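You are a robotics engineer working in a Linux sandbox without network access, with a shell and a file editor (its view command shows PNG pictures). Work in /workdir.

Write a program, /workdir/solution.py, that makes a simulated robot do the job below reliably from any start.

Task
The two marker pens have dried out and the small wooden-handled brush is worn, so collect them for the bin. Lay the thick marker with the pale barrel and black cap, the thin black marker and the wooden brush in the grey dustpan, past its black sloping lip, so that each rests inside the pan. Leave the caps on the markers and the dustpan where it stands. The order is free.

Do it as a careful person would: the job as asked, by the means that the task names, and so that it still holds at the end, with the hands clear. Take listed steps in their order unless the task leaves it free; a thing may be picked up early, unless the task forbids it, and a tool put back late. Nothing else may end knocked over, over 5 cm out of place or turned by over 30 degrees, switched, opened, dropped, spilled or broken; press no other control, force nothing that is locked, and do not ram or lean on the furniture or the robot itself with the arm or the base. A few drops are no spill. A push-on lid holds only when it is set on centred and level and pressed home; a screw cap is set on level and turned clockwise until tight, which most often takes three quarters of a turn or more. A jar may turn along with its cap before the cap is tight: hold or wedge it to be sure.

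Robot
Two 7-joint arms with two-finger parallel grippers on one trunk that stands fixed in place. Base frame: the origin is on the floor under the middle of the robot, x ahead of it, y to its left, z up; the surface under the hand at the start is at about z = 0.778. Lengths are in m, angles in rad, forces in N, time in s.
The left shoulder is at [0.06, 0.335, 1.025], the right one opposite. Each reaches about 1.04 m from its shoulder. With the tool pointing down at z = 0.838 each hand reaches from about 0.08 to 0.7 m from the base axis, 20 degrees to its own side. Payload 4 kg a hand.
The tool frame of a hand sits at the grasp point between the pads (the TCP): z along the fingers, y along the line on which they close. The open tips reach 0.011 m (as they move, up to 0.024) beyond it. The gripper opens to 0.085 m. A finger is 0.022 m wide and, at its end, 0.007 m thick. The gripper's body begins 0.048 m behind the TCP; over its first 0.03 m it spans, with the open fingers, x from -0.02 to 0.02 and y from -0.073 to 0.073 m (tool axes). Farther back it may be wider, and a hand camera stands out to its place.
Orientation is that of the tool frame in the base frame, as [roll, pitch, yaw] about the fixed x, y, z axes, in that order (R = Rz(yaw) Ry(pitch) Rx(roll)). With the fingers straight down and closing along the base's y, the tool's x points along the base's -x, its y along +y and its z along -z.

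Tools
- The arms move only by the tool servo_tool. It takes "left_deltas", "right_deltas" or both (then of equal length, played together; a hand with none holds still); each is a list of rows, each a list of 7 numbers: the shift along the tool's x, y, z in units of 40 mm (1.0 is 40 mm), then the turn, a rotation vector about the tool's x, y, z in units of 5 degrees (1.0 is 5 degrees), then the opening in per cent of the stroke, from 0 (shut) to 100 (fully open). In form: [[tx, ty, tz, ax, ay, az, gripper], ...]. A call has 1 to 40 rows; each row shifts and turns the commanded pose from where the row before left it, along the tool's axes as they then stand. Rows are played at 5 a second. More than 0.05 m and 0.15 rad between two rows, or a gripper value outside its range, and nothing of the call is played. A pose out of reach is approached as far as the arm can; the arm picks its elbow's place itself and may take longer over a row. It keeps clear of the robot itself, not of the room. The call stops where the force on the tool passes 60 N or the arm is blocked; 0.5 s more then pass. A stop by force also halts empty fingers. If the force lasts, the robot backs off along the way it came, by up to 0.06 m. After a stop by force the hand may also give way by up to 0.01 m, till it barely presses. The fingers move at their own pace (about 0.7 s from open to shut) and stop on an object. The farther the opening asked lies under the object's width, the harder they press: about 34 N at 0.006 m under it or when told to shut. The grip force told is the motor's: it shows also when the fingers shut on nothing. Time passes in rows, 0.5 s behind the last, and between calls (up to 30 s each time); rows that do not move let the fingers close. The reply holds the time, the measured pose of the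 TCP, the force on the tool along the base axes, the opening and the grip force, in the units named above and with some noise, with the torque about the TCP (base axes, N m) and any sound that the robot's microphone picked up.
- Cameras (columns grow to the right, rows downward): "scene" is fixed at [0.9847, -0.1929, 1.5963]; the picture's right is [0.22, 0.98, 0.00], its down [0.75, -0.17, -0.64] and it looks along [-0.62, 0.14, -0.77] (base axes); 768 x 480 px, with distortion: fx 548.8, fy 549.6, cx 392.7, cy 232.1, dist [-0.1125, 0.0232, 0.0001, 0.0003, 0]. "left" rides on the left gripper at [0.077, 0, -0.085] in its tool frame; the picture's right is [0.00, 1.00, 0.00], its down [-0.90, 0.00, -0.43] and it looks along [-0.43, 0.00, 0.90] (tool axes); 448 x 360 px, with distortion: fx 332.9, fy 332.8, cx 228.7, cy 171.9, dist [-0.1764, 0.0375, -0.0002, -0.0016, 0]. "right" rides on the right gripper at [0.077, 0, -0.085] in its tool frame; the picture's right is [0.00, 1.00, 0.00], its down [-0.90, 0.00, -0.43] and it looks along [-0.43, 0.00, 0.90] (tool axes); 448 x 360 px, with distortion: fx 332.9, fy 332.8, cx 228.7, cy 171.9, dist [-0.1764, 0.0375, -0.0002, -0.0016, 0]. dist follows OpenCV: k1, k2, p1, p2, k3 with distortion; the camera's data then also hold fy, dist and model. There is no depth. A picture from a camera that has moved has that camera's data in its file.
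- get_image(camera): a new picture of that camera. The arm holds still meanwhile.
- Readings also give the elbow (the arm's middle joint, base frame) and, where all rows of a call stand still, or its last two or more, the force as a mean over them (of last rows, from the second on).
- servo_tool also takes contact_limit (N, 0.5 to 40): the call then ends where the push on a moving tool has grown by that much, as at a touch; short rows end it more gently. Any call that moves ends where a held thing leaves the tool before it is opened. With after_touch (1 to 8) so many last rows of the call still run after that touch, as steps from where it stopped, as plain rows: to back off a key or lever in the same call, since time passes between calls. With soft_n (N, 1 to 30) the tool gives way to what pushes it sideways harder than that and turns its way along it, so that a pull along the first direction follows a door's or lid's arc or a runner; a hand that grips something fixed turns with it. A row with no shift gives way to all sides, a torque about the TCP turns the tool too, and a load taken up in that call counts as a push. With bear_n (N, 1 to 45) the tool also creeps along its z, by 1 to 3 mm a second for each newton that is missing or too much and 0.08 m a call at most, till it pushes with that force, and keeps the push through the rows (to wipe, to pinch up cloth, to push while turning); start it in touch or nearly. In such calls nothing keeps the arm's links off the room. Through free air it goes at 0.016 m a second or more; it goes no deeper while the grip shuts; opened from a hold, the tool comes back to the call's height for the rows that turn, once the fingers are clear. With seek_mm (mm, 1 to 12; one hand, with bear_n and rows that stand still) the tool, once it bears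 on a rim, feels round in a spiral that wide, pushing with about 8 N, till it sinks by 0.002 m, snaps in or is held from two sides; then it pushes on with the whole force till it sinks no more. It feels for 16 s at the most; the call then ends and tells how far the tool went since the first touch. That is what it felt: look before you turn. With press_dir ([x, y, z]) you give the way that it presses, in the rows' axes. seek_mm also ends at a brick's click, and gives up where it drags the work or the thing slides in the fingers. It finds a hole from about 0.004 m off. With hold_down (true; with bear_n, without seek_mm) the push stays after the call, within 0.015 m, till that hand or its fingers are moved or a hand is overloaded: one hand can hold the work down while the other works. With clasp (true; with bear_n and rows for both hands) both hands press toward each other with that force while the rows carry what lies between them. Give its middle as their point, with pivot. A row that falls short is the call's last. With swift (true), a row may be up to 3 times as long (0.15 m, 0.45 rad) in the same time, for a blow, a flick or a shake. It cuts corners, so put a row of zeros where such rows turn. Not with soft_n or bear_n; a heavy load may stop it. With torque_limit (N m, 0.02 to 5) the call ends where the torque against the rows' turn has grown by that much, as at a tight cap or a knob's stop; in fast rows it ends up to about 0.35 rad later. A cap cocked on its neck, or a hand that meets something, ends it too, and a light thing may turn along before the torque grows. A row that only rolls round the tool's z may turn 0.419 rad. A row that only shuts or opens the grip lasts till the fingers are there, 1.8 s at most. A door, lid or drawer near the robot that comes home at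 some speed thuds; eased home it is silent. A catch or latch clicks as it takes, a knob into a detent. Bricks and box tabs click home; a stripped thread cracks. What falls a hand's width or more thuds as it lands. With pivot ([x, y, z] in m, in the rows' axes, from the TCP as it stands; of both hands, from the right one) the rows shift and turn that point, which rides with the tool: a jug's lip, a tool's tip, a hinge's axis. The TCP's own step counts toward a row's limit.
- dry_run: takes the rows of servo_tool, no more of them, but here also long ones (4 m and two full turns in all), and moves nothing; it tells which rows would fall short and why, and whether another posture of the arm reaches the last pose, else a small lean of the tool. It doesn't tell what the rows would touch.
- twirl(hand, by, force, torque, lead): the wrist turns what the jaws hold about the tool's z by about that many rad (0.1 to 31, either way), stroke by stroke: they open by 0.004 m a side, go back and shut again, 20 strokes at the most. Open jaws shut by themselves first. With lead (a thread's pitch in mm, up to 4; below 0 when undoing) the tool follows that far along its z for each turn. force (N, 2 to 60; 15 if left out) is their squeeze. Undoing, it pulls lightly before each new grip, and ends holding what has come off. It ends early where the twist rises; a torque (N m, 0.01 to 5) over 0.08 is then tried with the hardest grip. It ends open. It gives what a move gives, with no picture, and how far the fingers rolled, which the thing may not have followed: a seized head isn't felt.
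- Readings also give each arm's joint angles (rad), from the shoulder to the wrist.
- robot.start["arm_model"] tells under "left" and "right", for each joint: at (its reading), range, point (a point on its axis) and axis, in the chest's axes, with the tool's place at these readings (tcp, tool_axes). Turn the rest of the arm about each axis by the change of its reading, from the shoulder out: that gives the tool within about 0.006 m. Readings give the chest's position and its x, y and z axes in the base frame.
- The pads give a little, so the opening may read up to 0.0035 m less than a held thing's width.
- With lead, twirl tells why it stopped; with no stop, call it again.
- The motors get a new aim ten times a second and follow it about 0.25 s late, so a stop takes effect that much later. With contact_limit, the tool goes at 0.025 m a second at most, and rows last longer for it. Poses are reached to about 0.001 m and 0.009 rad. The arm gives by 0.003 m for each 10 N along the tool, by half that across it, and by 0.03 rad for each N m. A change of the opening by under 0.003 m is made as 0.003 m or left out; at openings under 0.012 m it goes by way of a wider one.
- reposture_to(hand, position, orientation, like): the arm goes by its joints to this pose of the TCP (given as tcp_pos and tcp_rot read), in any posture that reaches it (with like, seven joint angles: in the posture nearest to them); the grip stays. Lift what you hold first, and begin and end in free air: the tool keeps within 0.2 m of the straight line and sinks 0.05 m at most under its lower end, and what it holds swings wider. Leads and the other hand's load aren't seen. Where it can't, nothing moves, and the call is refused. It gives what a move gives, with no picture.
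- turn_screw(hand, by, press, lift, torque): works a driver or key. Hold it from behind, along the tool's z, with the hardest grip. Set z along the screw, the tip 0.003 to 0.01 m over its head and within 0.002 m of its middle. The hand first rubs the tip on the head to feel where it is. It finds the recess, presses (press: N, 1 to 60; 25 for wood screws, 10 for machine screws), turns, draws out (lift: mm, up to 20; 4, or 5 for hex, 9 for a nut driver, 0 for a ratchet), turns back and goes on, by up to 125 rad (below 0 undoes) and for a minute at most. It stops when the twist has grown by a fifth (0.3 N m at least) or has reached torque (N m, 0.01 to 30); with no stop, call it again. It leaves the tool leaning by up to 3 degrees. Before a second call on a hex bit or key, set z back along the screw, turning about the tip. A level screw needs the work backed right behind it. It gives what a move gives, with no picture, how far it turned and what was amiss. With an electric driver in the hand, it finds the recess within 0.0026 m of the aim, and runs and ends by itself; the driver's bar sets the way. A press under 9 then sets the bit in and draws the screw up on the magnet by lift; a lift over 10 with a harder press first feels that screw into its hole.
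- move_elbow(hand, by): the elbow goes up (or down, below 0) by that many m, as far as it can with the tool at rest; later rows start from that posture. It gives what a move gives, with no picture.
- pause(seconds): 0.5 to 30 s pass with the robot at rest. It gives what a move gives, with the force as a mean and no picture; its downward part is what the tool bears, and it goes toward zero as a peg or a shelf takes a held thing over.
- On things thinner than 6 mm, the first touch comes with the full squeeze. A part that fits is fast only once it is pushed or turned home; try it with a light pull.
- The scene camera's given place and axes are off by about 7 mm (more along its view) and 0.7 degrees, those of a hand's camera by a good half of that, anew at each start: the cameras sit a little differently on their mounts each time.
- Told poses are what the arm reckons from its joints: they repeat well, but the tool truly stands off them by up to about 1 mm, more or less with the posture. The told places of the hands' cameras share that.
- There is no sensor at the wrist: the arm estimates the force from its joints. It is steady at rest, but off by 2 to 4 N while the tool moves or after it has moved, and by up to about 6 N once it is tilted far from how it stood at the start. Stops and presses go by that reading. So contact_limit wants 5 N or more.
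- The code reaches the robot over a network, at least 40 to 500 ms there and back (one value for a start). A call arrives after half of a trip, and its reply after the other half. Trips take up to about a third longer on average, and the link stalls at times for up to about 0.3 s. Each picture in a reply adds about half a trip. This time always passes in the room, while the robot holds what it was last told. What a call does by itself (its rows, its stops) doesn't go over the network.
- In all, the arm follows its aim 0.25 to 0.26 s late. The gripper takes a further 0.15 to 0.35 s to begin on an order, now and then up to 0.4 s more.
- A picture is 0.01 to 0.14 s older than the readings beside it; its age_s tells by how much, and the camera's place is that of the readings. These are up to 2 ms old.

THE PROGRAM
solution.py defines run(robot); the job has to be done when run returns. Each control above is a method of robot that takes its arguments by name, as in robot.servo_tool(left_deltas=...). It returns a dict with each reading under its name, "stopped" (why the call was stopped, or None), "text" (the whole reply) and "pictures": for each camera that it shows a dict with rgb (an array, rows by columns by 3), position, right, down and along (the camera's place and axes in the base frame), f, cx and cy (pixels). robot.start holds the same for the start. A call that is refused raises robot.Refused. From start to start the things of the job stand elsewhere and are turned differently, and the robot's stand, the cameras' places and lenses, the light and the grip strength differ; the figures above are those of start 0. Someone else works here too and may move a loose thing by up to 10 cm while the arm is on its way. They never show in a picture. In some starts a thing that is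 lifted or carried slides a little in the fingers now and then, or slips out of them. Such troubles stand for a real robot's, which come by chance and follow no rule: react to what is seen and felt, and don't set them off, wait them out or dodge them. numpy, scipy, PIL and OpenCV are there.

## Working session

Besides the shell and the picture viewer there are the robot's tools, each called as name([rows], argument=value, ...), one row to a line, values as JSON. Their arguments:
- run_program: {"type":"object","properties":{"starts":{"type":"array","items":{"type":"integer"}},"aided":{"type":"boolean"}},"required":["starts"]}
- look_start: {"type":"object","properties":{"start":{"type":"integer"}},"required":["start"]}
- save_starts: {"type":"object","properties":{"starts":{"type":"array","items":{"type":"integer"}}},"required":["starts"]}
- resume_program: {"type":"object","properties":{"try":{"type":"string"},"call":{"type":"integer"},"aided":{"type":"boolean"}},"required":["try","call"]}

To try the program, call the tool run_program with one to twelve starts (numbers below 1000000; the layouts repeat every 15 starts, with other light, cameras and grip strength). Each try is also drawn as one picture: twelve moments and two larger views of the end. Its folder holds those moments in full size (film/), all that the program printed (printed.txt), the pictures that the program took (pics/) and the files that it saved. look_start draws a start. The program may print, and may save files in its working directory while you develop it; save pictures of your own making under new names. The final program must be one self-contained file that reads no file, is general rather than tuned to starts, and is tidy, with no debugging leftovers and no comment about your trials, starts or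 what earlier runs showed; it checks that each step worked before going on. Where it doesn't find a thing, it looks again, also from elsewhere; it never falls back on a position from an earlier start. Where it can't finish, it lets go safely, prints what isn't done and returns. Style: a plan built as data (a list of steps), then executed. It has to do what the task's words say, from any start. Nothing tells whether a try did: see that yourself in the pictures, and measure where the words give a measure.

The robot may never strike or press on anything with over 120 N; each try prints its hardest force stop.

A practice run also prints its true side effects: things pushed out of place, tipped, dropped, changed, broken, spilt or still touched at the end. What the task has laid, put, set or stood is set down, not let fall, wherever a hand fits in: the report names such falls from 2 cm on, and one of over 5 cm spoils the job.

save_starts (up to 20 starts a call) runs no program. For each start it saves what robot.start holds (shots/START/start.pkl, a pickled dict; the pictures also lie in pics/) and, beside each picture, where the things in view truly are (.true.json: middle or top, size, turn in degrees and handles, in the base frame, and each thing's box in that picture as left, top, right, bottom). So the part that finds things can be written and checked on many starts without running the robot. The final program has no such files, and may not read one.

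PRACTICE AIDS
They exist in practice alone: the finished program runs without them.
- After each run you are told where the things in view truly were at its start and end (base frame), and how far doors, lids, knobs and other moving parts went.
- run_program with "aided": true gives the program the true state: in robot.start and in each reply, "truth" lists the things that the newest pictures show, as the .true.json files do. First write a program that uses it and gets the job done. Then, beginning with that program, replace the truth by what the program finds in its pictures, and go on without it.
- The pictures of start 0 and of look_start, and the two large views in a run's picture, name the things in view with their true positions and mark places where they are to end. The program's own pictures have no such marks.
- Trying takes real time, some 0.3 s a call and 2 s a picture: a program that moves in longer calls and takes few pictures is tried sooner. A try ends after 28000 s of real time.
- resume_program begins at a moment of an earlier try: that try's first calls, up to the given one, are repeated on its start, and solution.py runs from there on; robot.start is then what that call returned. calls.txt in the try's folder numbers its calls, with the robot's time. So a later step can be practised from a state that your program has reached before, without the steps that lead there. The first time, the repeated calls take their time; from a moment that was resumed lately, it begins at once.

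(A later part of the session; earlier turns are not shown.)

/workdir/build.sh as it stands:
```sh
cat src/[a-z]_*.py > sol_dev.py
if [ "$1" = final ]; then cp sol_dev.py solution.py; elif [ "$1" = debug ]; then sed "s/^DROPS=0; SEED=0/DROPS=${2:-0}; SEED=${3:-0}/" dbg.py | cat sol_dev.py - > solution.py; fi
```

```bash
cd /workdir && cat src/f_job.py; cat dbg.py; cat sv.py t10.py ev.sh sm.sh ed.py
```

```text
# ---------------------------------------------------------------- the job

def lookout(x, y, z, lean, yaw):
    return np.array([x, y, z, 0, np.radians(lean), np.radians(yaw)])


# Poses from which the hands' cameras cover the table, a second set of them, and the hands' places of rest.
LOOKOUTS = [("left", lookout(0.47, 0.3, 1.16, -4, 25)), ("right", lookout(0.4, -0.22, 1.14, 12, -10)),
            ("left", lookout(0.44, 0.12, 1.12, 8, 5)), ("left", lookout(0.59, 0.13, 1.09, 0, 80))]
OTHER_LOOKOUTS = [("left", lookout(0.55, 0.3, 1.12, 15, 180)), ("left", lookout(0.5, 0.0, 1.1, 15, 240)),
                  ("right", lookout(0.56, -0.2, 1.1, 10, -80)), ("right", lookout(0.42, -0.42, 1.14, 15, -170))]
HOME = dict(LOOKOUTS[:2])
PARKED = {"left": lookout(0.36, 0.62, 1.15, 0, 100), "right": lookout(0.36, -0.62, 1.15, 0, -100)}
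TRIES = 9  # how often the steps for one thing may fail before it is given up


class Job:
    """The steps of the plan. Each checks its own outcome and raises Trouble if it is not as it should be."""

    def __init__(self, robot):
        self.robot, self.readings = robot, dict(robot.start)
        self.arms = {hand: Arm(robot, hand, self.readings) for hand in SIDE}
        self.arm = self.arms["left"]
        self.world = World()
        self.move = self.place = None
        self.seen = {}
        self.laid, self.out_of_reach = set(), set()
        self.missed = {shape: [] for shape in WANTED}

    @property
    def done(self):
        """What has been laid in the pan and is still there. What has fallen into it is laid anew if it can be."""
        return {shape for shape in self.laid | self.out_of_reach if self.world.in_pan(shape)}

    # -------- looking

    def picture(self, camera):
        picture = self.robot.get_image(camera=camera)["pictures"][camera]
        return self.world.view(camera, picture, dict(self.readings))

    def look(self, camera):
        """Check the things against a new picture; returns whether all are still where they were."""
        held = self.move.grip.carried(self.move.thing, self.arm.pose) if self.arm.holding else None
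        before = self.world.others(held and held.shape)
        self.seen = self.world.follow(self.picture(camera), held)
        return all(self.world.things[thing.shape].offset_from(thing) < 0.008 for thing in before)

    def found(self, shape):
        if shape not in self.world.things:
            raise Trouble(f"the {shape.name} is nowhere to be seen")
        return self.world.things[shape]

    def in_sight(self, shape):
        """Where the last picture by itself puts a thing."""
        if not self.seen.get(shape):
            raise Trouble(f"the {shape.name} is not seen where it was")
        return self.seen[shape].thing

    # -------- getting about

    def way_to(self, goal):
        """A clear way for the hand; with a load, a low one that leaves it room to sag in the fingers."""
        arm, move, world = self.arm, self.move, self.world
        points = np.vstack(hand_points(arm.gap))
        if not arm.holding:
            return find_way(arm.hand, arm.pose, goal, points, Room(world), 0.03, height=world.table + CRUISE)
        load = move.grip.load(move.thing)
        keel = move.grip.in_hand(move.thing, move.thing.to_base(block((-0.05, 0, 0.05), [0], [0])) - move.thing.rest_height * UP)
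        return find_way(arm.hand, arm.pose, goal, np.vstack([points, load + SAG * UP]), Room(world, move.thing.shape),
                        0.018, toll=lambda at, axes: world.hazard(at[..., None, :] + keel @ axes.T).mean(axis=-1))

    def go_watching(self, goal):
        """Go there leg by leg with a look after each; returns False as soon as something has been moved."""
        way = self.way_to(goal)
        for leg in np.array_split(way, -(-len(way) // 16)):
            self.arm.follow(leg)
            if not self.look("scene"):
                return False
        return self.look(self.arm.hand)

    def use(self, hand, room=np.inf):
        """Work with this hand from now on; the other gets out of the way unless it leaves this much room."""
        self.arm = self.arms["left" if hand == "right" else "right"]
        pose, parked = self.arm.pose, PARKED[self.arm.hand]
        if SIDE[self.arm.hand] * pose[1] < room and np.linalg.norm((pose - parked)[:3]) > 0.02:
            self.arm.follow(self.way_to(parked))
        self.arm = self.arms[hand]

    # -------- the steps

    def free_hand(self):
        """Put down whatever is held, on a bare spot if there is one, and draw back."""
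        arm = self.arm
        if arm.holding:
            self.move.places = places_on_table
            try:
                self.carry(self.move.thing.shape)
            except Trouble as trouble:
                print("Putting it down on the spot:", trouble)
        if arm.holding:
            arm.feel_down(raised(arm.pose, self.world.table - arm.pose[2]))
            self.let_go()
        arm.follow(self.way_to(HOME[arm.hand]))

    def survey(self):
        """Look over the whole table, and from other places too if something is missing."""
        views = []
        for lookouts in (LOOKOUTS, OTHER_LOOKOUTS):
            for count, (hand, pose) in enumerate(lookouts):
                self.use(hand, room=0.33 - SIDE[hand] * pose[1])
                self.arm.follow(self.way_to(pose))
                if pose is HOME[hand]:
                    self.arm.straighten()
                if self.arm.opening < STROKE:
                    self.arm.open(STROKE)
                views += [self.picture(camera) for camera in ([hand, "scene"] if count == 1 else [hand])]
            self.world.survey(views)
            if all(shape in self.world.things for shape in (PAN, *TALL, *WANTED)):
                break
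        self.found(PAN)

    def reach(self, shape):
        """Bring a hand over the thing, following it if it is moved meanwhile."""
        for _ in range(5):
            thing = self.found(shape)
            try:
                self.move = move = choose_move(thing, self.world, self.missed[shape])
            except Trouble:
                self.out_of_reach.add(shape)
                raise
            self.use(move.hand)
            opening = move.grip.width + PLAY
            if opening > self.arm.gap + 0.005 and self.arm.pose[2] < self.world.table + CRUISE:
                self.arm.follow(self.way_to(HOME[move.hand]))
            self.arm.open(opening)
            if self.go_watching(raised(move.grip.pose_for(move.thing), HOVER)):
                return
        raise Trouble(f"things round the {shape.name} keep moving")

    def grip(self, shape):
        """Line up on the thing by the hand's camera, feel for what it lies on, and shut the fingers."""
        arm, world, grip = self.arm, self.world, self.move.grip
        self.missed[shape].append(grip)
        arm.follow([raised(wound(arm.hand, grip.pose_for(self.in_sight(shape))), shape.hover)], step=0.012)
        if not self.look(arm.hand):
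            raise Trouble(f"something near the {shape.name} has been moved")
        self.move.thing = thing = self.in_sight(shape)
        pose = wound(arm.hand, grip.pose_for(thing))
        arm.follow([raised(pose, shape.hover - 0.003)], step=0.005)
        floor = world.floor_under(placed(fingertip(arm.gap) * UP, pose))
        propped_up = lowest(pose, arm.gap) - shape.spare > floor + 0.006
        deepest = raised(pose, -shape.spare - (0.004 if propped_up else 0.009))
        if arm.feel_down(deepest):
            if arm.pose[2] - pose[2] > 0.007:
                raise Trouble(f"the fingers met something before they were round the {shape.name}")
            if abs(grip.roll) > 0.15:  # the lower finger rises as it shuts
                arm.open(grip.width + 0.005)
                arm.rise(0.002)
                arm.feel_down(deepest)
            error = lowest(arm.pose, arm.gap) - floor
            if floor == world.table and abs(error) < 0.005 and not propped_up:
                world.table_prior = (world.table + error, 0.0007)
            arm.rise(fingertip(grip.width) - fingertip(arm.gap) + shape.spare)
        arm.open(0)
        if not arm.holding or abs(arm.gap - grip.width) > 0.005:
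            arm.open(grip.width + PLAY)
            raise Trouble(f"the fingers did not shut on the {shape.name} as they should")
        self.missed[shape].clear()
        self.laid.discard(shape)
        self.out_of_reach.discard(shape)

    def lift(self, shape):
        self.arm.rise(CARRY, step=0.006)
        self.check_hold(shape)

    def check_hold(self, shape):
        if not self.arm.holding:
            raise Trouble(f"the {shape.name} has slipped out")

    def carry(self, shape):
        """Bring the thing over a free place, choosing again if something is moved meanwhile."""
        move, world = self.move, self.world
        for _ in range(5):
            places = move.places(move.thing, world)
            _, self.place = best_place(move.hand, move.grip, move.thing, places, Room(world, shape))
            if self.place is None:
                raise Trouble(f"no free place for the {shape.name} is in reach")
            arrived = self.go_watching(raised(move.grip.pose_for(self.place), CARRY))
            self.check_hold(shape)
            if arrived:
                return
        raise Trouble("things round the place keep moving")

    def set_down(self, shape):
        """Lower the thing until it bears, and let go."""
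        pose = wound(self.arm.hand, self.move.grip.pose_for(self.place))
        touched = self.arm.feel_down(raised(pose, -0.01))
        self.check_hold(shape)
        if not touched or self.arm.pose[2] - pose[2] > CARRY - 0.004:
            raise Trouble(f"the {shape.name} did not come to rest where it should")
        self.let_go()
        self.world.put(self.place)
        self.laid.add(shape)

    def let_go(self):
        self.arm.open(max(self.arm.gap, self.move.grip.width) + RELEASE)
        self.arm.rise(0.065)

    def confirm(self, shape):
        """See that the thing has stayed where it was laid."""
        self.look(self.arm.hand)
        self.in_sight(shape)
        if self.move.places is places_in_pan and not self.world.in_pan(shape):
            raise Trouble(f"the {shape.name} does not lie inside the pan")

    def inspect(self):
        """Take the hand away, and see from above that the pan and what was laid in it are in place."""
        self.arm.follow(self.way_to(HOME[self.arm.hand]))
        self.look("scene")
        from_afar = self.seen
        self.use("right", room=0.2)
        self.arm.follow(self.way_to(lookout(*self.found(PAN).position + 0.25 * UP, 12, -40)))
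        self.look("right")
        for shape in (PAN, *self.done):
            if not from_afar.get(shape):
                self.in_sight(shape)


# ---------------------------------------------------------------- the plan

BEGIN = [Job.free_hand, Job.survey]
FOR_EACH_THING = [Job.reach, Job.grip, Job.lift, Job.carry, Job.set_down, Job.confirm]
FINISH = [Job.inspect]


def make_plan(shapes):
    """The steps that bring these things into the pan, each as a method of Job and the thing it is about."""
    return ([(step, ()) for step in BEGIN]
            + [(step, (shape,)) for shape in shapes for step in FOR_EACH_THING]
            + [(step, ()) for step in FINISH])


def execute(job, plan):
    """Make the steps that are still needed; returns the one that failed, if any did."""
    settled = set()
    for step, about in plan:
        if settled.intersection(about):
            continue
        try:
            step(job, *about)
        except (Trouble, job.robot.Refused) as trouble:
            print(f"{step.__name__}: {trouble}")
            return step, about
        if step is Job.survey:
            settled = job.done
    return None


def run(robot):
    job, failures = Job(robot), Counter()
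    for _ in range(TRIES * len(WANTED)):
        shapes = [shape for shape in WANTED if failures[shape,] < TRIES]
        failed = execute(job, make_plan(sorted(shapes, key=lambda shape: failures[shape,] // 3)))
        if failed:
            failures[failed[1]] += 1
        if failures[()] == TRIES or not failed and job.done.issuperset(shapes):
            break
    if failed:
        execute(job, [(Job.free_hand, ())])
    missing = [shape.name for shape in WANTED if not job.world.in_pan(shape)]
    print(f"Not in the dustpan: {', '.join(missing)}." if missing else "Both markers and the brush lie in the dustpan.")


# ======== debugging wrapper
import pickle as _pk, time as _tm, traceback as _tb
_NAMES={'thick marker':'thick marker','thin marker':'thin marker','suede brush':'brush','mobile phone':'phone','earbud case':'earbud case','drinking bottle':'bottle','vacuum flask':'flask'}
def _truth_of(things,T):
    for t in things:
        if 'top' in t and t['name']=='dustpan': T['dustpan']=np.r_[t['top'][:2],t['top'][2]-.005,np.radians(t['yaw'])]
        n=_NAMES.get(t['name'])
        if not n: continue
        c=np.array(t['centre']); y=np.radians(t.get('yaw') or 0); pitch=np.radians(t.get('tilt') or 0)
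        if 'marker' in n:
            cap=[u for u in things if u['name']==n+' cap']
            if not cap: continue
            d=np.array(cap[0]['centre'])-c; y0=np.arctan2(d[1],d[0]); y=min((y+np.pi/2,y-np.pi/2),key=lambda a:-np.cos(a-y0))
            if np.cos(y-y0)<.9995: y=y0
            c=c+.005*np.array([np.cos(y),np.sin(y),0]); pitch=-np.arcsin(d[2]/np.linalg.norm(d))
        if n in('phone','earbud case'): y+=np.pi/2
        if n in('phone','earbud case','bottle','flask'): c[2]=t['foot_top_z'][0]
        T[n]=np.r_[c,y,pitch]
    return T
DROPS=0; SEED=0
class _Spy:
    def __init__(s,r): s.r=r; s.start=r.start; s.Refused=r.Refused; s.log=[('start',{},r.start)]; s.f=open('ev.txt','w'); s.T={}; s.looks=[]; s.job=None; s.t=0; s.count=None; s.drops=Counter(); s.rng=np.random.default_rng(SEED+int(1e4*r.start["left_tcp_pos"][0])); s.tr(r.start)
    def p(s,*a): print('%6.1f'%s.t,*a,file=s.f,flush=True)
    def tr(s,r):
        old=dict(s.T); _truth_of(r.get('truth',[]),s.T); j=s.job
        for n,v in s.T.items():
            if j and j.arm.opening==0 and j.move.thing.shape.name==n:
                h=j.arm.hand
                if h+'_tcp_pos' in r and v is not old.get(n): s.p('      held',np.round(1000*(v[:3]-r[h+'_tcp_pos'])@rotation(*r[h+'_tcp_rot'])),'pitch %.0f'%np.degrees(v[4]),'height %.0f'%(1000*(v[2]-s.T['dustpan'][2])))
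            elif n in old and np.linalg.norm((v-old[n])[:3])>.003: s.p('   MOVED',n,np.round(old[n],3),np.round(v,3))
    def __getattr__(s,name):
        def f(**k):
            j=s.job; cut=False
            if DROPS and name=='servo_tool' and s.count is not None and j.arm.holding:
                key=j.arm.hand+'_deltas'; rows=k[key]
                if s.count<len(rows):
                    rows=[list(q) for q in (rows+[[0]*7]*4)[:s.count+3]]
                    for q in rows[s.count:]: q[6]=float(100*(j.arm.gap+.008)/.085)
                    s.r.servo_tool(**{key:rows}); k={key:[[0]*6+[rows[-1][6]]]*3}; cut=True; s.count=None; j.arm.opening=j.arm.gap+.008
                else: s.count-=len(rows)
            r=getattr(s.r,name)(**k)
            if cut: r['stopped']='TEST DROP'
            s.log.append((name,k,r)); s.t=r.get('time_s',s.t)
            if name!='get_image':
                h=k.get('hand') or ('left' if 'left_deltas' in k else 'right')
                s.p('    ',name[:5],h[0],len(k.get(h+'_deltas',[])),r[h+'_tcp_pos'],'F',r[h+'_force'],'g',r[h+'_grip_width'],r[h+'_grasp_force'],'q',np.round(r[h+'_joint angles'],1).tolist(),(r['stopped'] or '')[:100],[(q,r[q]) for q in r if q not in s.start and 'allow' not in q and 'mean' not in q and 'stopped' not in q] or '')
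            s.tr(r); return r
        return f
_run=run
def run(robot):
    np.set_printoptions(precision=3,suppress=True,linewidth=200)
    spy=_Spy(robot); undo=[]
    def hook(o,n,f):
        g=getattr(o,n); undo.append((o,n,g))
        def w(*a,**k): return f(g,*a,**k)
        w.__name__=n; setattr(o,n,w)
    def err(t):
        v=spy.T.get(t.shape.name)
        return '' if v is None else '/e%.1f'%(1000*t.offset_from(Thing(t.shape,np.r_[v[:3],0,0,v[3]])))
    def step(g,j,*a):
        spy.job=j; spy.p(g.__name__.upper(),*[x.name for x in a],'call',len(spy.log))
        try: r=g(j,*a)
        except Exception as e: spy.p('  TROUBLE',g.__name__,e); raise
        if g.__name__=='survey': spy.p('  found',*['%s%s'%(t.shape.name[:5],err(t) or np.round(t.pose[[0,1,5]],3)) for t in j.world.things.values()],'table %.4f'%j.world.table,spy.T.get('dustpan',[0,0,''])[2])
        if g.__name__=='reach': m=j.move; spy.p('  move',m.hand,m.places.__name__,'along',m.grip.along,'w %.4f'%m.grip.width,np.degrees([m.grip.flip,m.grip.lean,m.grip.roll]),'clear',[Room(j.world,m.thing.shape).clearance(placed(p,m.grip.pose_for(m.thing)))*1000 for p in hand_points(m.grip.width+PLAY)])
        if g.__name__=='grip': spy.p('  table',j.world.table_prior)
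        if g.__name__=='confirm': P=j.world.things[PAN]; t=j.world.things[a[0]]; spy.p('  lies',P.to_own(t.position),np.degrees(wrap(t.pose[5]-P.pose[5])).round())
        return r
    for n in 'survey reach grip lift carry set_down confirm inspect free_hand'.split(): hook(Job,n,step)
    for l in (BEGIN,FOR_EACH_THING,FINISH): l[:]=[getattr(Job,f.__name__) for f in l]
    def follow(g,w,view,held):
        spy.looks.append((len(spy.log)-1,view.camera,view.readings,w.table,{c:m.copy() for c,m in w.mounts.items()},{q.name:t.pose.copy() for q,t in w.things.items()},held and (held.shape.name,held.pose),dict(spy.T)))
        old=dict(w.things); t0=_tm.process_time(); r=g(w,view,held)
        spy.p('   look',view.camera,'#%d'%(len(spy.log)-1),*['%s %.2f/%.1f%s%s'%(q.name[:5],s.score,s.edges.visible,err(s.thing),' NEW%.0f'%(1000*w.things[q].offset_from(old[q])) if w.things[q] is not old[q] and not (held and held.shape is q) else '') if s else 'LOST:'+q.name[:5] for q,s in r.items()],'cpu %.1f'%(_tm.process_time()-t0)); return r
    hook(World,'follow',follow)
    def way_to(g,j,goal):
        w=g(j,goal); spy.count=None
        if j.arm.holding and spy.drops[j.move.thing.shape]<DROPS and len(w)>6:
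            spy.drops[j.move.thing.shape]+=1; spy.count=int(spy.rng.integers(max(0,len(w)-20) if spy.rng.random()<.6 else 0,len(w)-3))
        return w
    hook(Job,'way_to',way_to)
    try: _run(spy)
    except Exception: _tb.print_exc(); spy.p(_tb.format_exc())
    finally:
        spy.p('END cpu %.0f'%_tm.process_time())
        for o,n,g in undo: setattr(o,n,g)
        _pk.dump(spy.looks,open('looks.pkl','wb'))
        if not hasattr(type(robot),'replaying'): _pk.dump(spy.log,open('log.pkl','wb'))
from dev import *; import sol_dev as S, sys, glob, time
ns={'np':np}; src=open('dbg.py').read(); exec(src[:src.index('class _Spy')],ns)
BY={q.name:q for q in sum(S.LOOKALIKES,())}
def pictures(run):
    """(index, camera, picture, readings, truth, is_survey)"""
    L=pickle.load(open(f'runs/{run}/log.pkl','rb')); lk={l[0] for l in pickle.load(open(f'runs/{run}/looks.pkl','rb'))}; rd=dict(L[0][2]); T={}; out=[]
    for i,(n,k,r) in enumerate(L):
        ns['_truth_of'](r.get('truth',[]),T)
        if n=='get_image': out.append((i,k['camera'],r['pictures'][k['camera']],dict(rd),dict(T),i not in lk))
        else: rd.update(r)
    return out
def surveys(run):
    g=[]
    for p in pictures(run):
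        if p[5]:
            g.append(p)
            if len(g)==5: yield g
        else: g=[]
def true_thing(q,T): v=T[q.name]; return S.Thing(q,np.r_[v[:3],0,0,v[3]])
def do(g):
    W=S.World(); V=[W.view(*p[1:4]) for p in g]; W.survey(V); return W,V,g[-1][4]
def patch(V,t,h=.025,l=.1,res=.0008):
    x,y=np.meshgrid(np.arange(-l,l,res),np.arange(-h,h,res)); P=V.project(t.to_base(np.stack([x,y,0*x],-1))).astype('f4')
    im=np.clip(V.colour@np.linalg.inv(S.OPPONENT).T*220,0,255)[:,:,::-1]*np.where(V.clear[...,None],1,[.3,.3,1])
    return cv2.remap(im.astype('u1'),P[...,0],P[...,1],cv2.INTER_LINEAR)
if __name__=='__main__':
    rows=[]
    for a in sys.argv[1:]:
        run,k=a.split(':'); W,V,T=do(list(surveys(run))[int(k)])
        for q in (S.THICK,S.THIN):
            tt=true_thing(q,T); f=W.things.get(q)
            if f and f.offset_from(tt)<.01: continue
            for tag,t in (('true',tt),('found',f)):
                if not t: continue
                row=[]
                for v in V:
                    s=S.sight(v,t,[o for o in W.others(q) if not o.shape.stripe],S.UNSURE); im=patch(v,s.thing); cv2.putText(im,'%s %s %s %.2f v%.1f st%.2f'%(a[-5:],q.name[:5],tag,s.score,s.edges.visible,S.stripe_match(s) if s.score else 0),(0,10),0,.35,(0,0,255)); row.append(im)
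                rows.append(np.hstack(row))
    cv2.imwrite('v/a.png',np.vstack(rows))
from sv import *
from multiprocessing import Pool
def one(a):
    cv2.setNumThreads(1); run,k=a; t0=time.process_time(); W,V,T=do(list(surveys(run))[k]); o=[]
    for q in BY.values():
        t=W.things.get(q)
        if q.name not in T: continue
        if not t: o.append('MISS:'+q.name[:5]); continue
        e=1000*t.offset_from(true_thing(q,T)); v=T[q.name]
        if q in S.WANTED: o.append('%s e%.0f z%.0f/%.0f p%.0f/%.0f w%.2f |'%(q.name[:5],e,1000*(t.pose[2]-W.table),1000*(v[2]-T['dustpan'][2]),np.degrees(t.pose[4]),np.degrees(v[4]),S.weight_of(t.sightings)))
        elif e>6 or S.weight_of(t.sightings)<.35: o.append('%s e%.0f w%.2f'%(q.name[:5],e,S.weight_of(t.sightings)))
    return '%s:%d %.0fs '%(run,k,time.process_time()-t0)+' '.join(o),np.hstack([W.inland,W.bare])
if __name__=='__main__':
    J=[(r[5:],k) for g in sys.argv[1:] for r in sorted(glob.glob('runs/'+g)) for k in range(min(3,len(list(surveys(r[5:])))))]
    R=Pool(2).map(one,J,1)
    for r in R: print(r[0])
    cv2.imwrite('v/a.png',np.vstack([np.hstack([np.clip(r[1]*2000,0,255) for r in R[i:i+10:2]]) for i in (0,10) if len(R)>=i+9] or [np.zeros((9,9))]))
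sed -e 's/\[("[a-z]* joints allow[^)]*)\]//' -e 's/ F \[[^]]*\]//' runs/$1/ev.txt
for r in "$@"; do echo == $r; sh ev.sh $r | grep "found\| move \|MOVED\|TROUBLE\|NEW[0-9][0-9]\|Error" | sed -e 's/ cpu.*//' -e 's/\(dustp\|bottl\|flask\|phone\|earbu\) [0-9.]*\/[0-9.]*\/e[0-9]\.[0-9] \([^N]\)/\2/g' -e 's/\(dustp\|bottl\|flask\|phone\|earbu\) [0-9.]*\/[0-9.]*\/e[0-9]\.[0-9] \([^N]\)/\2/g' | cut -c1-170; done
def sub(f,*pairs):
    s=open(f).read()
    for a,b in zip(pairs[::2],pairs[1::2]):
        assert a in s,(f,a)
        s=s.replace(a,b)
    open(f,'w').write(s)
```

```bash
cd /workdir && sh build.sh debug && python -c "import solution" && cat cr.py t12.py dev.py
```

```text
from sv import *
# RUN:name:idx,idx -> crops round the thing's true place
ims=[]
for a in sys.argv[1:]:
    run,n,ks=a.split(':'); P=pictures(run); n=[q for q in BY if q.startswith(n)][0]
    if ks[0]=='s': sel=[p for p in P if p[5]]; sel=[sel[int(k)] for k in ks[1:].split(',')]
    else: sel=[p for p in P if str(p[0]) in ks.split(',')]
    for i,cam,pic,rd,T,_ in sel:
        c=T[n][:3]; u,v=proj(pic,c); s=np.clip(.11*pic['f']/np.linalg.norm(c-pic['position']),40,200)
        im=cv2.warpAffine(pic['rgb'][:,:,::-1],np.array([[s/125,0,u-s],[0,s/125,v-s]]),(250,250),flags=cv2.INTER_CUBIC|cv2.WARP_INVERSE_MAP); cv2.putText(im,'%s %d %s'%(run[-3:],i,cam),(0,12),0,.45,(0,0,255)); ims.append(im)
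while len(ims)%5: ims.append(ims[0]*0)
cv2.imwrite('v/a.png',np.vstack([np.hstack(ims[i:i+5]) for i in range(0,len(ims),5)]))
from sv import *
np.set_printoptions(precision=2,suppress=True,linewidth=220)
for run,q in (('011_start107',S.THICK),('009_start108',S.THIN)):
    W,V,T=do(list(surveys(run))[1]); t=true_thing(q,T); P=W.things[S.PAN]
    for v in V[1:4]:
        at=lambda pts,th:np.median([S.pick(v.colour[...,c],v.project(th.to_base(pts))) for c in range(3)],axis=1)
        print(v.camera,'lip',at(S.block(np.linspace(.1,.125,5),np.linspace(-.1,.1,20),[.005]),P),'floor',at(S.block(np.linspace(0,.07,5),np.linspace(-.08,.08,20),[.003]),P),'label',at(S.strip((-.05,.005)),t),'cap',at(S.strip(S.CAP),t))
        for span in ((.035,.055),) if q is S.THICK else ((-.066,-.058),(-.052,-.04)): print('   ',np.array([at(S.block(np.linspace(*span,9),[y],[0]),t)[0] for y in np.arange(-.014,.0141,.0015)]))
import pickle,numpy as np,cv2,json
from scipy.spatial.transform import Rotation as Rot
def proj(p,X):
    X=np.asarray(X,float)-p['position']; z=X@p['along']; x=X@p['right']/z; y=X@p['down']/z
    k1,k2,p1,p2,k3=p['dist']; r=x*x+y*y; k=1+r*(k1+r*(k2+r*k3))
    return np.stack([p['f']*(x*k+2*p1*x*y+p2*(r+2*x*x))+p['cx'],p['fy']*(y*k+p1*(r+2*y*y)+2*p2*x*y)+p['cy']],-1)
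def ortho(p,o,a,b,ra,rb,res,grid=.02,gamma=1):
    A,B=np.meshgrid(np.arange(*ra,res),np.arange(*rb,res))
    uv=proj(p,o+A[...,None]*a+B[...,None]*b).astype('f4')
    im=cv2.remap(p['rgb'][:,:,::-1].copy(),uv[...,0],uv[...,1],cv2.INTER_CUBIC)
    im=(255*(im/255)**gamma).astype('u1')
    if grid:
        ov=im.copy()
        for v in np.arange(np.ceil(ra[0]/grid),ra[1]/grid):
            x=int(round((v*grid-ra[0])/res)); cv2.line(ov,(x,0),(x,9999),(0,255,0),1); cv2.putText(im,str(int(round(v*grid*1000))),(x,10),0,.35,(0,0,255))
        for v in np.arange(np.ceil(rb[0]/grid),rb[1]/grid):
            x=int(round((v*grid-rb[0])/res)); cv2.line(ov,(0,x),(9999,x),(0,255,0),1); cv2.putText(im,str(int(round(v*grid*1000))),(0,x),0,.35,(0,0,255))
        im=cv2.addWeighted(im,.8,ov,.2,0)
    return im
def down(yaw): return Rot.from_euler('z',yaw).as_matrix()@np.diag([-1.,1,-1])
def load(s): return pickle.load(open(f'shots/{s}/start.pkl','rb'))
NAMES={'thick marker':'thick marker','thin marker':'thin marker','suede brush':'brush','mobile phone':'phone','earbud case':'earbud case','drinking bottle':'bottle','vacuum flask':'flask'}
def truth_of(things,T=None):
    T={} if T is None else T
    for t in things:
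        if 'top' in t and t['name']=='dustpan': T['dustpan']=np.r_[t['top'][:2],t['top'][2]-.005,np.radians(t['yaw'])]
        n=NAMES.get(t['name'])
        if not n: continue
        c=np.array(t['centre']); y=np.radians(t['yaw'])
        if 'marker' in n:
            cap=[u for u in things if u['name']==n+' cap']
            if not cap: continue
            d=np.array(cap[0]['centre'])-c; y0=np.arctan2(d[1],d[0]); y=min((y+np.pi/2,y-np.pi/2),key=lambda a:-np.cos(a-y0))
            if np.cos(y-y0)<.995: y=y0
            c=c+.005*np.array([np.cos(y),np.sin(y),0])
        if n in('phone','earbud case'): y+=np.pi/2
        if n in('phone','earbud case','bottle','flask'): c[2]=t['foot_top_z'][0]
        T[n]=np.r_[c,y]
    return T
def show(view,sightings,scale=2):
    import sol_dev as S
    im=np.clip(view.colour@np.linalg.inv(S.OPPONENT).T*220,0,255)[:,:,::-1]*(.6+.4*view.clear[...,None])
    im=cv2.resize(im.astype('u1'),None,fx=scale,fy=scale,interpolation=cv2.INTER_CUBIC)
    for s in sightings:
        if s.match is None: continue
        for p,m in zip(view.project(s.thing.to_base(s.edges.points)),s.match):
            cv2.circle(im,tuple(int(round(v)) for v in (p+.5)*scale-.5),1 if scale>1 else 0,(0,int(255*m),int(255*(1-m))),-1)
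    return im
```

run_program(starts=[105,107,109,110,111,103], aided=true)

```text
start 105: the program ran to its end; ended at 250 s after 110 calls; force stops 0; side effects: none; picture: runs/012_start105/film.png
truly, at the start (base frame, m): thick marker middle [0.664, 0.07, 0.795], turned 2.0 degrees; dustpan top [0.437, -0.348, 0.792], turned 172.0 degrees; thin marker middle [0.67, 0.149, 0.793], turned -128.0 degrees; suede brush middle [0.399, 0.02, 0.801], turned -101.0 degrees; dustpan middle [0.474, -0.354, 0.819], turned 172.0 degrees; single boot upper from beside the row middle [0.714, -0.105, 0.841]; bottle cap middle [0.688, 0.19, 0.959], turned -95.0 degrees; mobile phone middle [0.517, 0.176, 0.792], turned -79.0 degrees; tie cord middle [0.588, -0.545, 0.781]; flask cap middle [0.681, 0.286, 0.992], turned -95.0 degrees; innermost boot upper from the row middle [0.778, -0.431, 0.832]; second boot upper from the row middle [0.788, -0.433, 0.843]; third boot upper from the row middle [0.8, -0.434, 0.855]; earbud case lid middle [0.615, 0.106, 0.805], turned to -0.0 degrees (shut 0.0, open 105.0); top boot upper from the left pile of two middle [0.425, -0.642, 0.862]; fourth boot upper from the row middle [0.813, -0.436, 0.867]
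truly, at the end (base frame, m): thick marker middle [0.45, -0.359, 0.798], turned -10.0 degrees; dustpan top [0.437, -0.348, 0.792], turned 172.0 degrees; thin marker middle [0.421, -0.338, 0.796], turned 173.0 degrees; suede brush middle [0.38, -0.359, 0.805], turned -99.0 degrees; dustpan middle [0.474, -0.354, 0.819], turned 172.0 degrees; thick marker cap middle [0.459, -0.31, 0.8], turned -10.0 degrees; thin marker cap middle [0.428, -0.288, 0.798], turned 173.0 degrees; top boot upper from the left pile of two middle [0.425, -0.642, 0.862]; bottom boot upper from the left pile of two middle [0.426, -0.643, 0.854]; tie cord middle [0.588, -0.545, 0.781]; innermost boot upper from the row middle [0.778, -0.431, 0.832]; second boot upper from the row middle [0.788, -0.433, 0.843]; third boot upper from the row middle [0.8, -0.434, 0.855]; fourth boot upper from the row middle [0.813, -0.436, 0.867]; outermost boot upper from the row middle [0.828, -0.438, 0.878]; single boot upper from beside the row middle [0.714, -0.105, 0.841]
truly, parts that move: earbud case lid turns from 0 (shut) to 105 (open) degrees: -0 at the start, -0 to -0 on the way, -0 at the end
grip: the brush is not seen where it was
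Both markers and the brush lie in the dustpan.

start 107: the program ran to its end; ended at 310 s after 128 calls; force stops 0; side effects: none; picture: runs/012_start107/film.png
truly, at the start (base frame, m): thick marker middle [0.654, 0.114, 0.786], turned 5.0 degrees; dustpan top [0.37, -0.137, 0.783], turned 104.0 degrees; thin marker middle [0.655, 0.193, 0.783], turned -125.0 degrees; suede brush middle [0.456, 0.108, 0.792], turned -2.0 degrees; flask cap middle [0.658, 0.331, 0.983], turned -92.0 degrees; bottle cap middle [0.671, 0.236, 0.95], turned -92.0 degrees; dustpan middle [0.379, -0.173, 0.81], turned 104.0 degrees; vacuum flask middle [0.658, 0.331, 0.875], turned -92.0 degrees; mobile phone middle [0.501, 0.212, 0.783], turned -76.0 degrees; drinking bottle middle [0.671, 0.236, 0.864], turned -92.0 degrees; thin marker cap middle [0.614, 0.223, 0.785], turned -125.0 degrees; earbud case lid middle [0.603, 0.148, 0.796], turned to -0.0 degrees (shut 0.0, open 105.0); earbud case middle [0.603, 0.147, 0.785], turned -92.0 degrees; thick marker cap middle [0.649, 0.164, 0.787], turned 5.0 degrees; single boot upper from beside the row middle [0.714, -0.058, 0.832]; peanut middle [0.755, 0.275, 0.785], turned 47.0 degrees
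truly, at the end (base frame, m): thick marker middle [0.367, -0.156, 0.789], turned -77.0 degrees; dustpan top [0.37, -0.137, 0.783], turned 104.0 degrees; thin marker middle [0.362, -0.126, 0.787], turned 105.0 degrees; suede brush middle [0.36, -0.085, 0.798], turned 14.0 degrees; dustpan middle [0.379, -0.174, 0.81], turned 104.0 degrees; thick marker cap middle [0.416, -0.145, 0.79], turned -77.0 degrees; thin marker cap middle [0.411, -0.113, 0.789], turned 105.0 degrees; flask cap middle [0.658, 0.331, 0.983], turned -92.0 degrees; bottle cap middle [0.671, 0.236, 0.95], turned -92.0 degrees; vacuum flask middle [0.658, 0.331, 0.875], turned -92.0 degrees; drinking bottle middle [0.671, 0.236, 0.864], turned -92.0 degrees; mobile phone middle [0.501, 0.212, 0.783], turned -76.0 degrees; single boot upper from beside the row middle [0.714, -0.058, 0.832]; earbud case lid middle [0.603, 0.148, 0.796], turned to -0.0 degrees (shut 0.0, open 105.0); earbud case middle [0.603, 0.147, 0.785], turned -92.0 degrees
truly, parts that move: earbud case lid turns from 0 (shut) to 105 (open) degrees: -0 at the start, -0 to -0 on the way, -0 at the end
carry: stopped in row 9 (left hand): the held thing left the tool; the commanded pose is now the measured one
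carry: stopped in row 7 (left hand): the held thing left the tool; the commanded pose is now the measured one
Both markers and the brush lie in the dustpan.

start 109: the program ran to its end; ended at 385 s after 145 calls; force stops 0; side effects: none; picture: runs/012_start109/film.png
truly, at the start (base frame, m): thick marker middle [0.635, 0.137, 0.792], turned 10.0 degrees; dustpan top [0.413, -0.273, 0.79], turned -83.0 degrees; thin marker middle [0.63, 0.215, 0.79], turned -120.0 degrees; suede brush middle [0.382, 0.036, 0.799], turned -107.0 degrees; flask cap middle [0.622, 0.353, 0.989], turned -87.0 degrees; bottle cap middle [0.643, 0.259, 0.957], turned -87.0 degrees; vacuum flask middle [0.622, 0.353, 0.882], turned -87.0 degrees; drinking bottle middle [0.643, 0.259, 0.871], turned -87.0 degrees; mobile phone middle [0.474, 0.222, 0.79], turned -71.0 degrees; thin marker cap middle [0.587, 0.241, 0.792], turned -120.0 degrees; earbud case lid middle [0.582, 0.166, 0.803], turned to -0.0 degrees (shut 0.0, open 105.0); dustpan middle [0.409, -0.235, 0.817], turned -83.0 degrees; earbud case middle [0.582, 0.165, 0.791], turned -87.0 degrees; thick marker cap middle [0.626, 0.185, 0.794], turned 10.0 degrees; peanut middle [0.722, 0.305, 0.791], turned 52.0 degrees; peanut middle [0.725, 0.244, 0.791], turned -57.0 degrees
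truly, at the end (base frame, m): thick marker middle [0.404, -0.257, 0.796], turned -84.0 degrees; dustpan top [0.413, -0.273, 0.79], turned -83.0 degrees; thin marker middle [0.419, -0.288, 0.794], turned -82.0 degrees; suede brush middle [0.418, -0.326, 0.803], turned 7.0 degrees; dustpan middle [0.409, -0.235, 0.817], turned -83.0 degrees; thick marker cap middle [0.454, -0.252, 0.797], turned -84.0 degrees; thin marker cap middle [0.369, -0.294, 0.795], turned -82.0 degrees; top boot upper from the left pile of two middle [0.496, -0.602, 0.86]; bottom boot upper from the left pile of two middle [0.497, -0.602, 0.851]; tie cord middle [0.644, -0.483, 0.778]; flask cap middle [0.622, 0.353, 0.989], turned -87.0 degrees; single boot upper from beside the row middle [0.709, -0.03, 0.838]
truly, parts that move: earbud case lid turns from 0 (shut) to 105 (open) degrees: -0 at the start, -0 to -0 on the way, -0 at the end
carry: stopped in row 7 (left hand): the held thing left the tool; the commanded pose is now the measured one
carry: stopped in row 14 (right hand): the held thing left the tool; the commanded pose is now the measured one
Both markers and the brush lie in the dustpan.

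start 110: the program ran to its end; ended at 192 s after 88 calls; force stops 0; side effects: none; picture: runs/012_start110/film.png
truly, at the start (base frame, m): thick marker middle [0.655, 0.169, 0.796], turned 9.0 degrees; dustpan top [0.446, -0.201, 0.793], turned -10.0 degrees; thin marker middle [0.652, 0.248, 0.794], turned -121.0 degrees; suede brush middle [0.468, 0.086, 0.802], turned -161.0 degrees; flask cap middle [0.646, 0.385, 0.993], turned -89.0 degrees; bottle cap middle [0.665, 0.291, 0.96], turned -89.0 degrees; vacuum flask middle [0.646, 0.385, 0.885], turned -89.0 degrees; drinking bottle middle [0.665, 0.291, 0.874], turned -89.0 degrees; mobile phone middle [0.496, 0.257, 0.793], turned -73.0 degrees; dustpan middle [0.409, -0.195, 0.82], turned -10.0 degrees; thin marker cap middle [0.609, 0.275, 0.795], turned -121.0 degrees; earbud case lid middle [0.602, 0.199, 0.806], turned to -0.0 degrees (shut 0.0, open 105.0); earbud case middle [0.602, 0.199, 0.795], turned -89.0 degrees; thick marker cap middle [0.647, 0.218, 0.797], turned 9.0 degrees; peanut middle [0.746, 0.336, 0.795], turned 51.0 degrees; peanut middle [0.754, 0.306, 0.795], turned -18.0 degrees
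truly, at the end (base frame, m): thick marker middle [0.429, -0.205, 0.799], turned -11.0 degrees; dustpan top [0.446, -0.201, 0.793], turned -10.0 degrees; thin marker middle [0.463, -0.184, 0.798], turned -9.0 degrees; suede brush middle [0.499, -0.211, 0.806], turned 80.0 degrees; dustpan middle [0.409, -0.195, 0.82], turned -10.0 degrees; thin marker cap middle [0.455, -0.234, 0.799], turned -9.0 degrees; thick marker cap middle [0.438, -0.157, 0.801], turned -11.0 degrees; flask cap middle [0.646, 0.385, 0.993], turned -89.0 degrees; bottle cap middle [0.665, 0.291, 0.96], turned -89.0 degrees; vacuum flask middle [0.646, 0.385, 0.885], turned -89.0 degrees; drinking bottle middle [0.665, 0.291, 0.874], turned -89.0 degrees; mobile phone middle [0.496, 0.257, 0.793], turned -73.0 degrees; earbud case lid middle [0.602, 0.199, 0.806], turned to -0.0 degrees (shut 0.0, open 105.0); earbud case middle [0.602, 0.199, 0.795], turned -89.0 degrees; single boot upper from beside the row middle [0.725, 0.001, 0.842]; tie cord middle [0.652, -0.451, 0.782]
truly, parts that move: earbud case lid turns from 0 (shut) to 105 (open) degrees: -0 at the start, -0 to -0 on the way, -0 at the end
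Both markers and the brush lie in the dustpan.

start 111: the program ran to its end; ended at 181 s after 86 calls; force stops 0; side effects: none; picture: runs/012_start111/film.png
truly, at the start (base frame, m): thick marker middle [0.717, 0.142, 0.789], turned 8.0 degrees; dustpan top [0.483, -0.178, 0.786], turned 91.0 degrees; thin marker middle [0.714, 0.22, 0.787], turned -122.0 degrees; suede brush middle [0.578, 0.063, 0.795], turned 99.0 degrees; dustpan middle [0.483, -0.216, 0.813], turned 91.0 degrees; mobile phone middle [0.559, 0.232, 0.786], turned -73.0 degrees; flask cap middle [0.71, 0.358, 0.986], turned -89.0 degrees; bottle cap middle [0.728, 0.264, 0.953], turned -89.0 degrees; earbud case lid middle [0.664, 0.172, 0.799], turned to -0.0 degrees (shut 0.0, open 105.0); drinking bottle middle [0.728, 0.264, 0.867], turned -89.0 degrees; vacuum flask middle [0.71, 0.358, 0.878], turned -89.0 degrees; earbud case middle [0.664, 0.172, 0.788], turned -89.0 degrees; thin marker cap middle [0.672, 0.248, 0.788], turned -122.0 degrees; thick marker cap middle [0.709, 0.19, 0.79], turned 8.0 degrees
truly, at the end (base frame, m): thick marker middle [0.475, -0.198, 0.792], turned -90.0 degrees; dustpan top [0.483, -0.178, 0.786], turned 91.0 degrees; thin marker middle [0.478, -0.165, 0.791], turned 92.0 degrees; suede brush middle [0.485, -0.126, 0.799], turned -180.0 degrees; dustpan middle [0.483, -0.216, 0.813], turned 91.0 degrees; thick marker cap middle [0.524, -0.197, 0.794], turned -90.0 degrees; thin marker cap middle [0.528, -0.164, 0.792], turned 92.0 degrees; flask cap middle [0.71, 0.358, 0.986], turned -89.0 degrees; bottle cap middle [0.728, 0.264, 0.953], turned -89.0 degrees; vacuum flask middle [0.71, 0.358, 0.878], turned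 -89.0 degrees; mobile phone middle [0.559, 0.232, 0.786], turned -73.0 degrees; drinking bottle middle [0.728, 0.264, 0.867], turned -89.0 degrees; single boot upper from beside the row middle [0.785, -0.028, 0.835]; earbud case lid middle [0.664, 0.172, 0.799], turned to -0.0 degrees (shut 0.0, open 105.0); earbud case middle [0.664, 0.172, 0.788], turned -89.0 degrees
truly, parts that move: earbud case lid turns from 0 (shut) to 105 (open) degrees: -0 at the start, -0 to -0 on the way, -0 at the end
Both markers and the brush lie in the dustpan.

start 103: the program ran to its end; ended at 137 s after 75 calls; force stops 0; side effects: none; picture: runs/012_start103/film.png
truly, at the start (base frame, m): thick marker middle [0.652, 0.105, 0.779], turned 6.0 degrees; dustpan top [0.402, -0.227, 0.776], turned 88.0 degrees; thin marker middle [0.652, 0.184, 0.777], turned -124.0 degrees; suede brush middle [0.444, 0.095, 0.785], turned -3.0 degrees; flask cap middle [0.653, 0.322, 0.976], turned -91.0 degrees; bottle cap middle [0.668, 0.227, 0.943], turned -91.0 degrees; vacuum flask middle [0.653, 0.322, 0.868], turned -91.0 degrees; mobile phone middle [0.498, 0.201, 0.776], turned -75.0 degrees; drinking bottle middle [0.668, 0.227, 0.857], turned -91.0 degrees; dustpan middle [0.401, -0.264, 0.803], turned 88.0 degrees; thin marker cap middle [0.611, 0.213, 0.778], turned -124.0 degrees; earbud case lid middle [0.601, 0.138, 0.789], turned to -0.0 degrees (shut 0.0, open 105.0); earbud case middle [0.601, 0.138, 0.778], turned -91.0 degrees; thick marker cap middle [0.646, 0.155, 0.78], turned 6.0 degrees; single boot upper from beside the row middle [0.715, -0.066, 0.825]; peanut middle [0.75, 0.268, 0.778], turned 48.0 degrees
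truly, at the end (base frame, m): thick marker middle [0.408, -0.246, 0.782], turned 88.0 degrees; dustpan top [0.402, -0.227, 0.776], turned 88.0 degrees; thin marker middle [0.398, -0.214, 0.781], turned 89.0 degrees; suede brush middle [0.444, 0.095, 0.785], turned -3.0 degrees; thick marker cap middle [0.359, -0.244, 0.784], turned 88.0 degrees; dustpan middle [0.401, -0.264, 0.803], turned 88.0 degrees; thin marker cap middle [0.449, -0.215, 0.782], turned 89.0 degrees; top boot upper from the left pile of two middle [0.465, -0.622, 0.846]; bottom boot upper from the left pile of two middle [0.466, -0.622, 0.838]; leather offcut middle [0.393, -0.734, 0.772], turned -101.0 degrees; top boot upper from the right pile of two middle [0.491, -0.819, 0.847]; leather offcut middle [0.341, -0.751, 0.772], turned -101.0 degrees; bottom boot upper from the right pile of two middle [0.492, -0.819, 0.838]; single boot upper from beside the row middle [0.714, -0.068, 0.825]; earbud case lid middle [0.601, 0.138, 0.789], turned to -0.0 degrees (shut 0.0, open 105.0); tie cord middle [0.621, -0.514, 0.765]
truly, parts that move: earbud case lid turns from 0 (shut) to 105 (open) degrees: -0 at the start, -0 to -0 on the way, -0 at the end
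reach: the left arm fell short
free_hand: the left arm fell short
free_hand: the left arm fell short
free_hand: the left arm fell short
free_hand: the left arm fell short
free_hand: the left arm fell short
free_hand: the left arm fell short
free_hand: the left arm fell short
free_hand: the left arm fell short
free_hand: the left arm fell short
free_hand: the left arm fell short
Not in the dustpan: brush.
```

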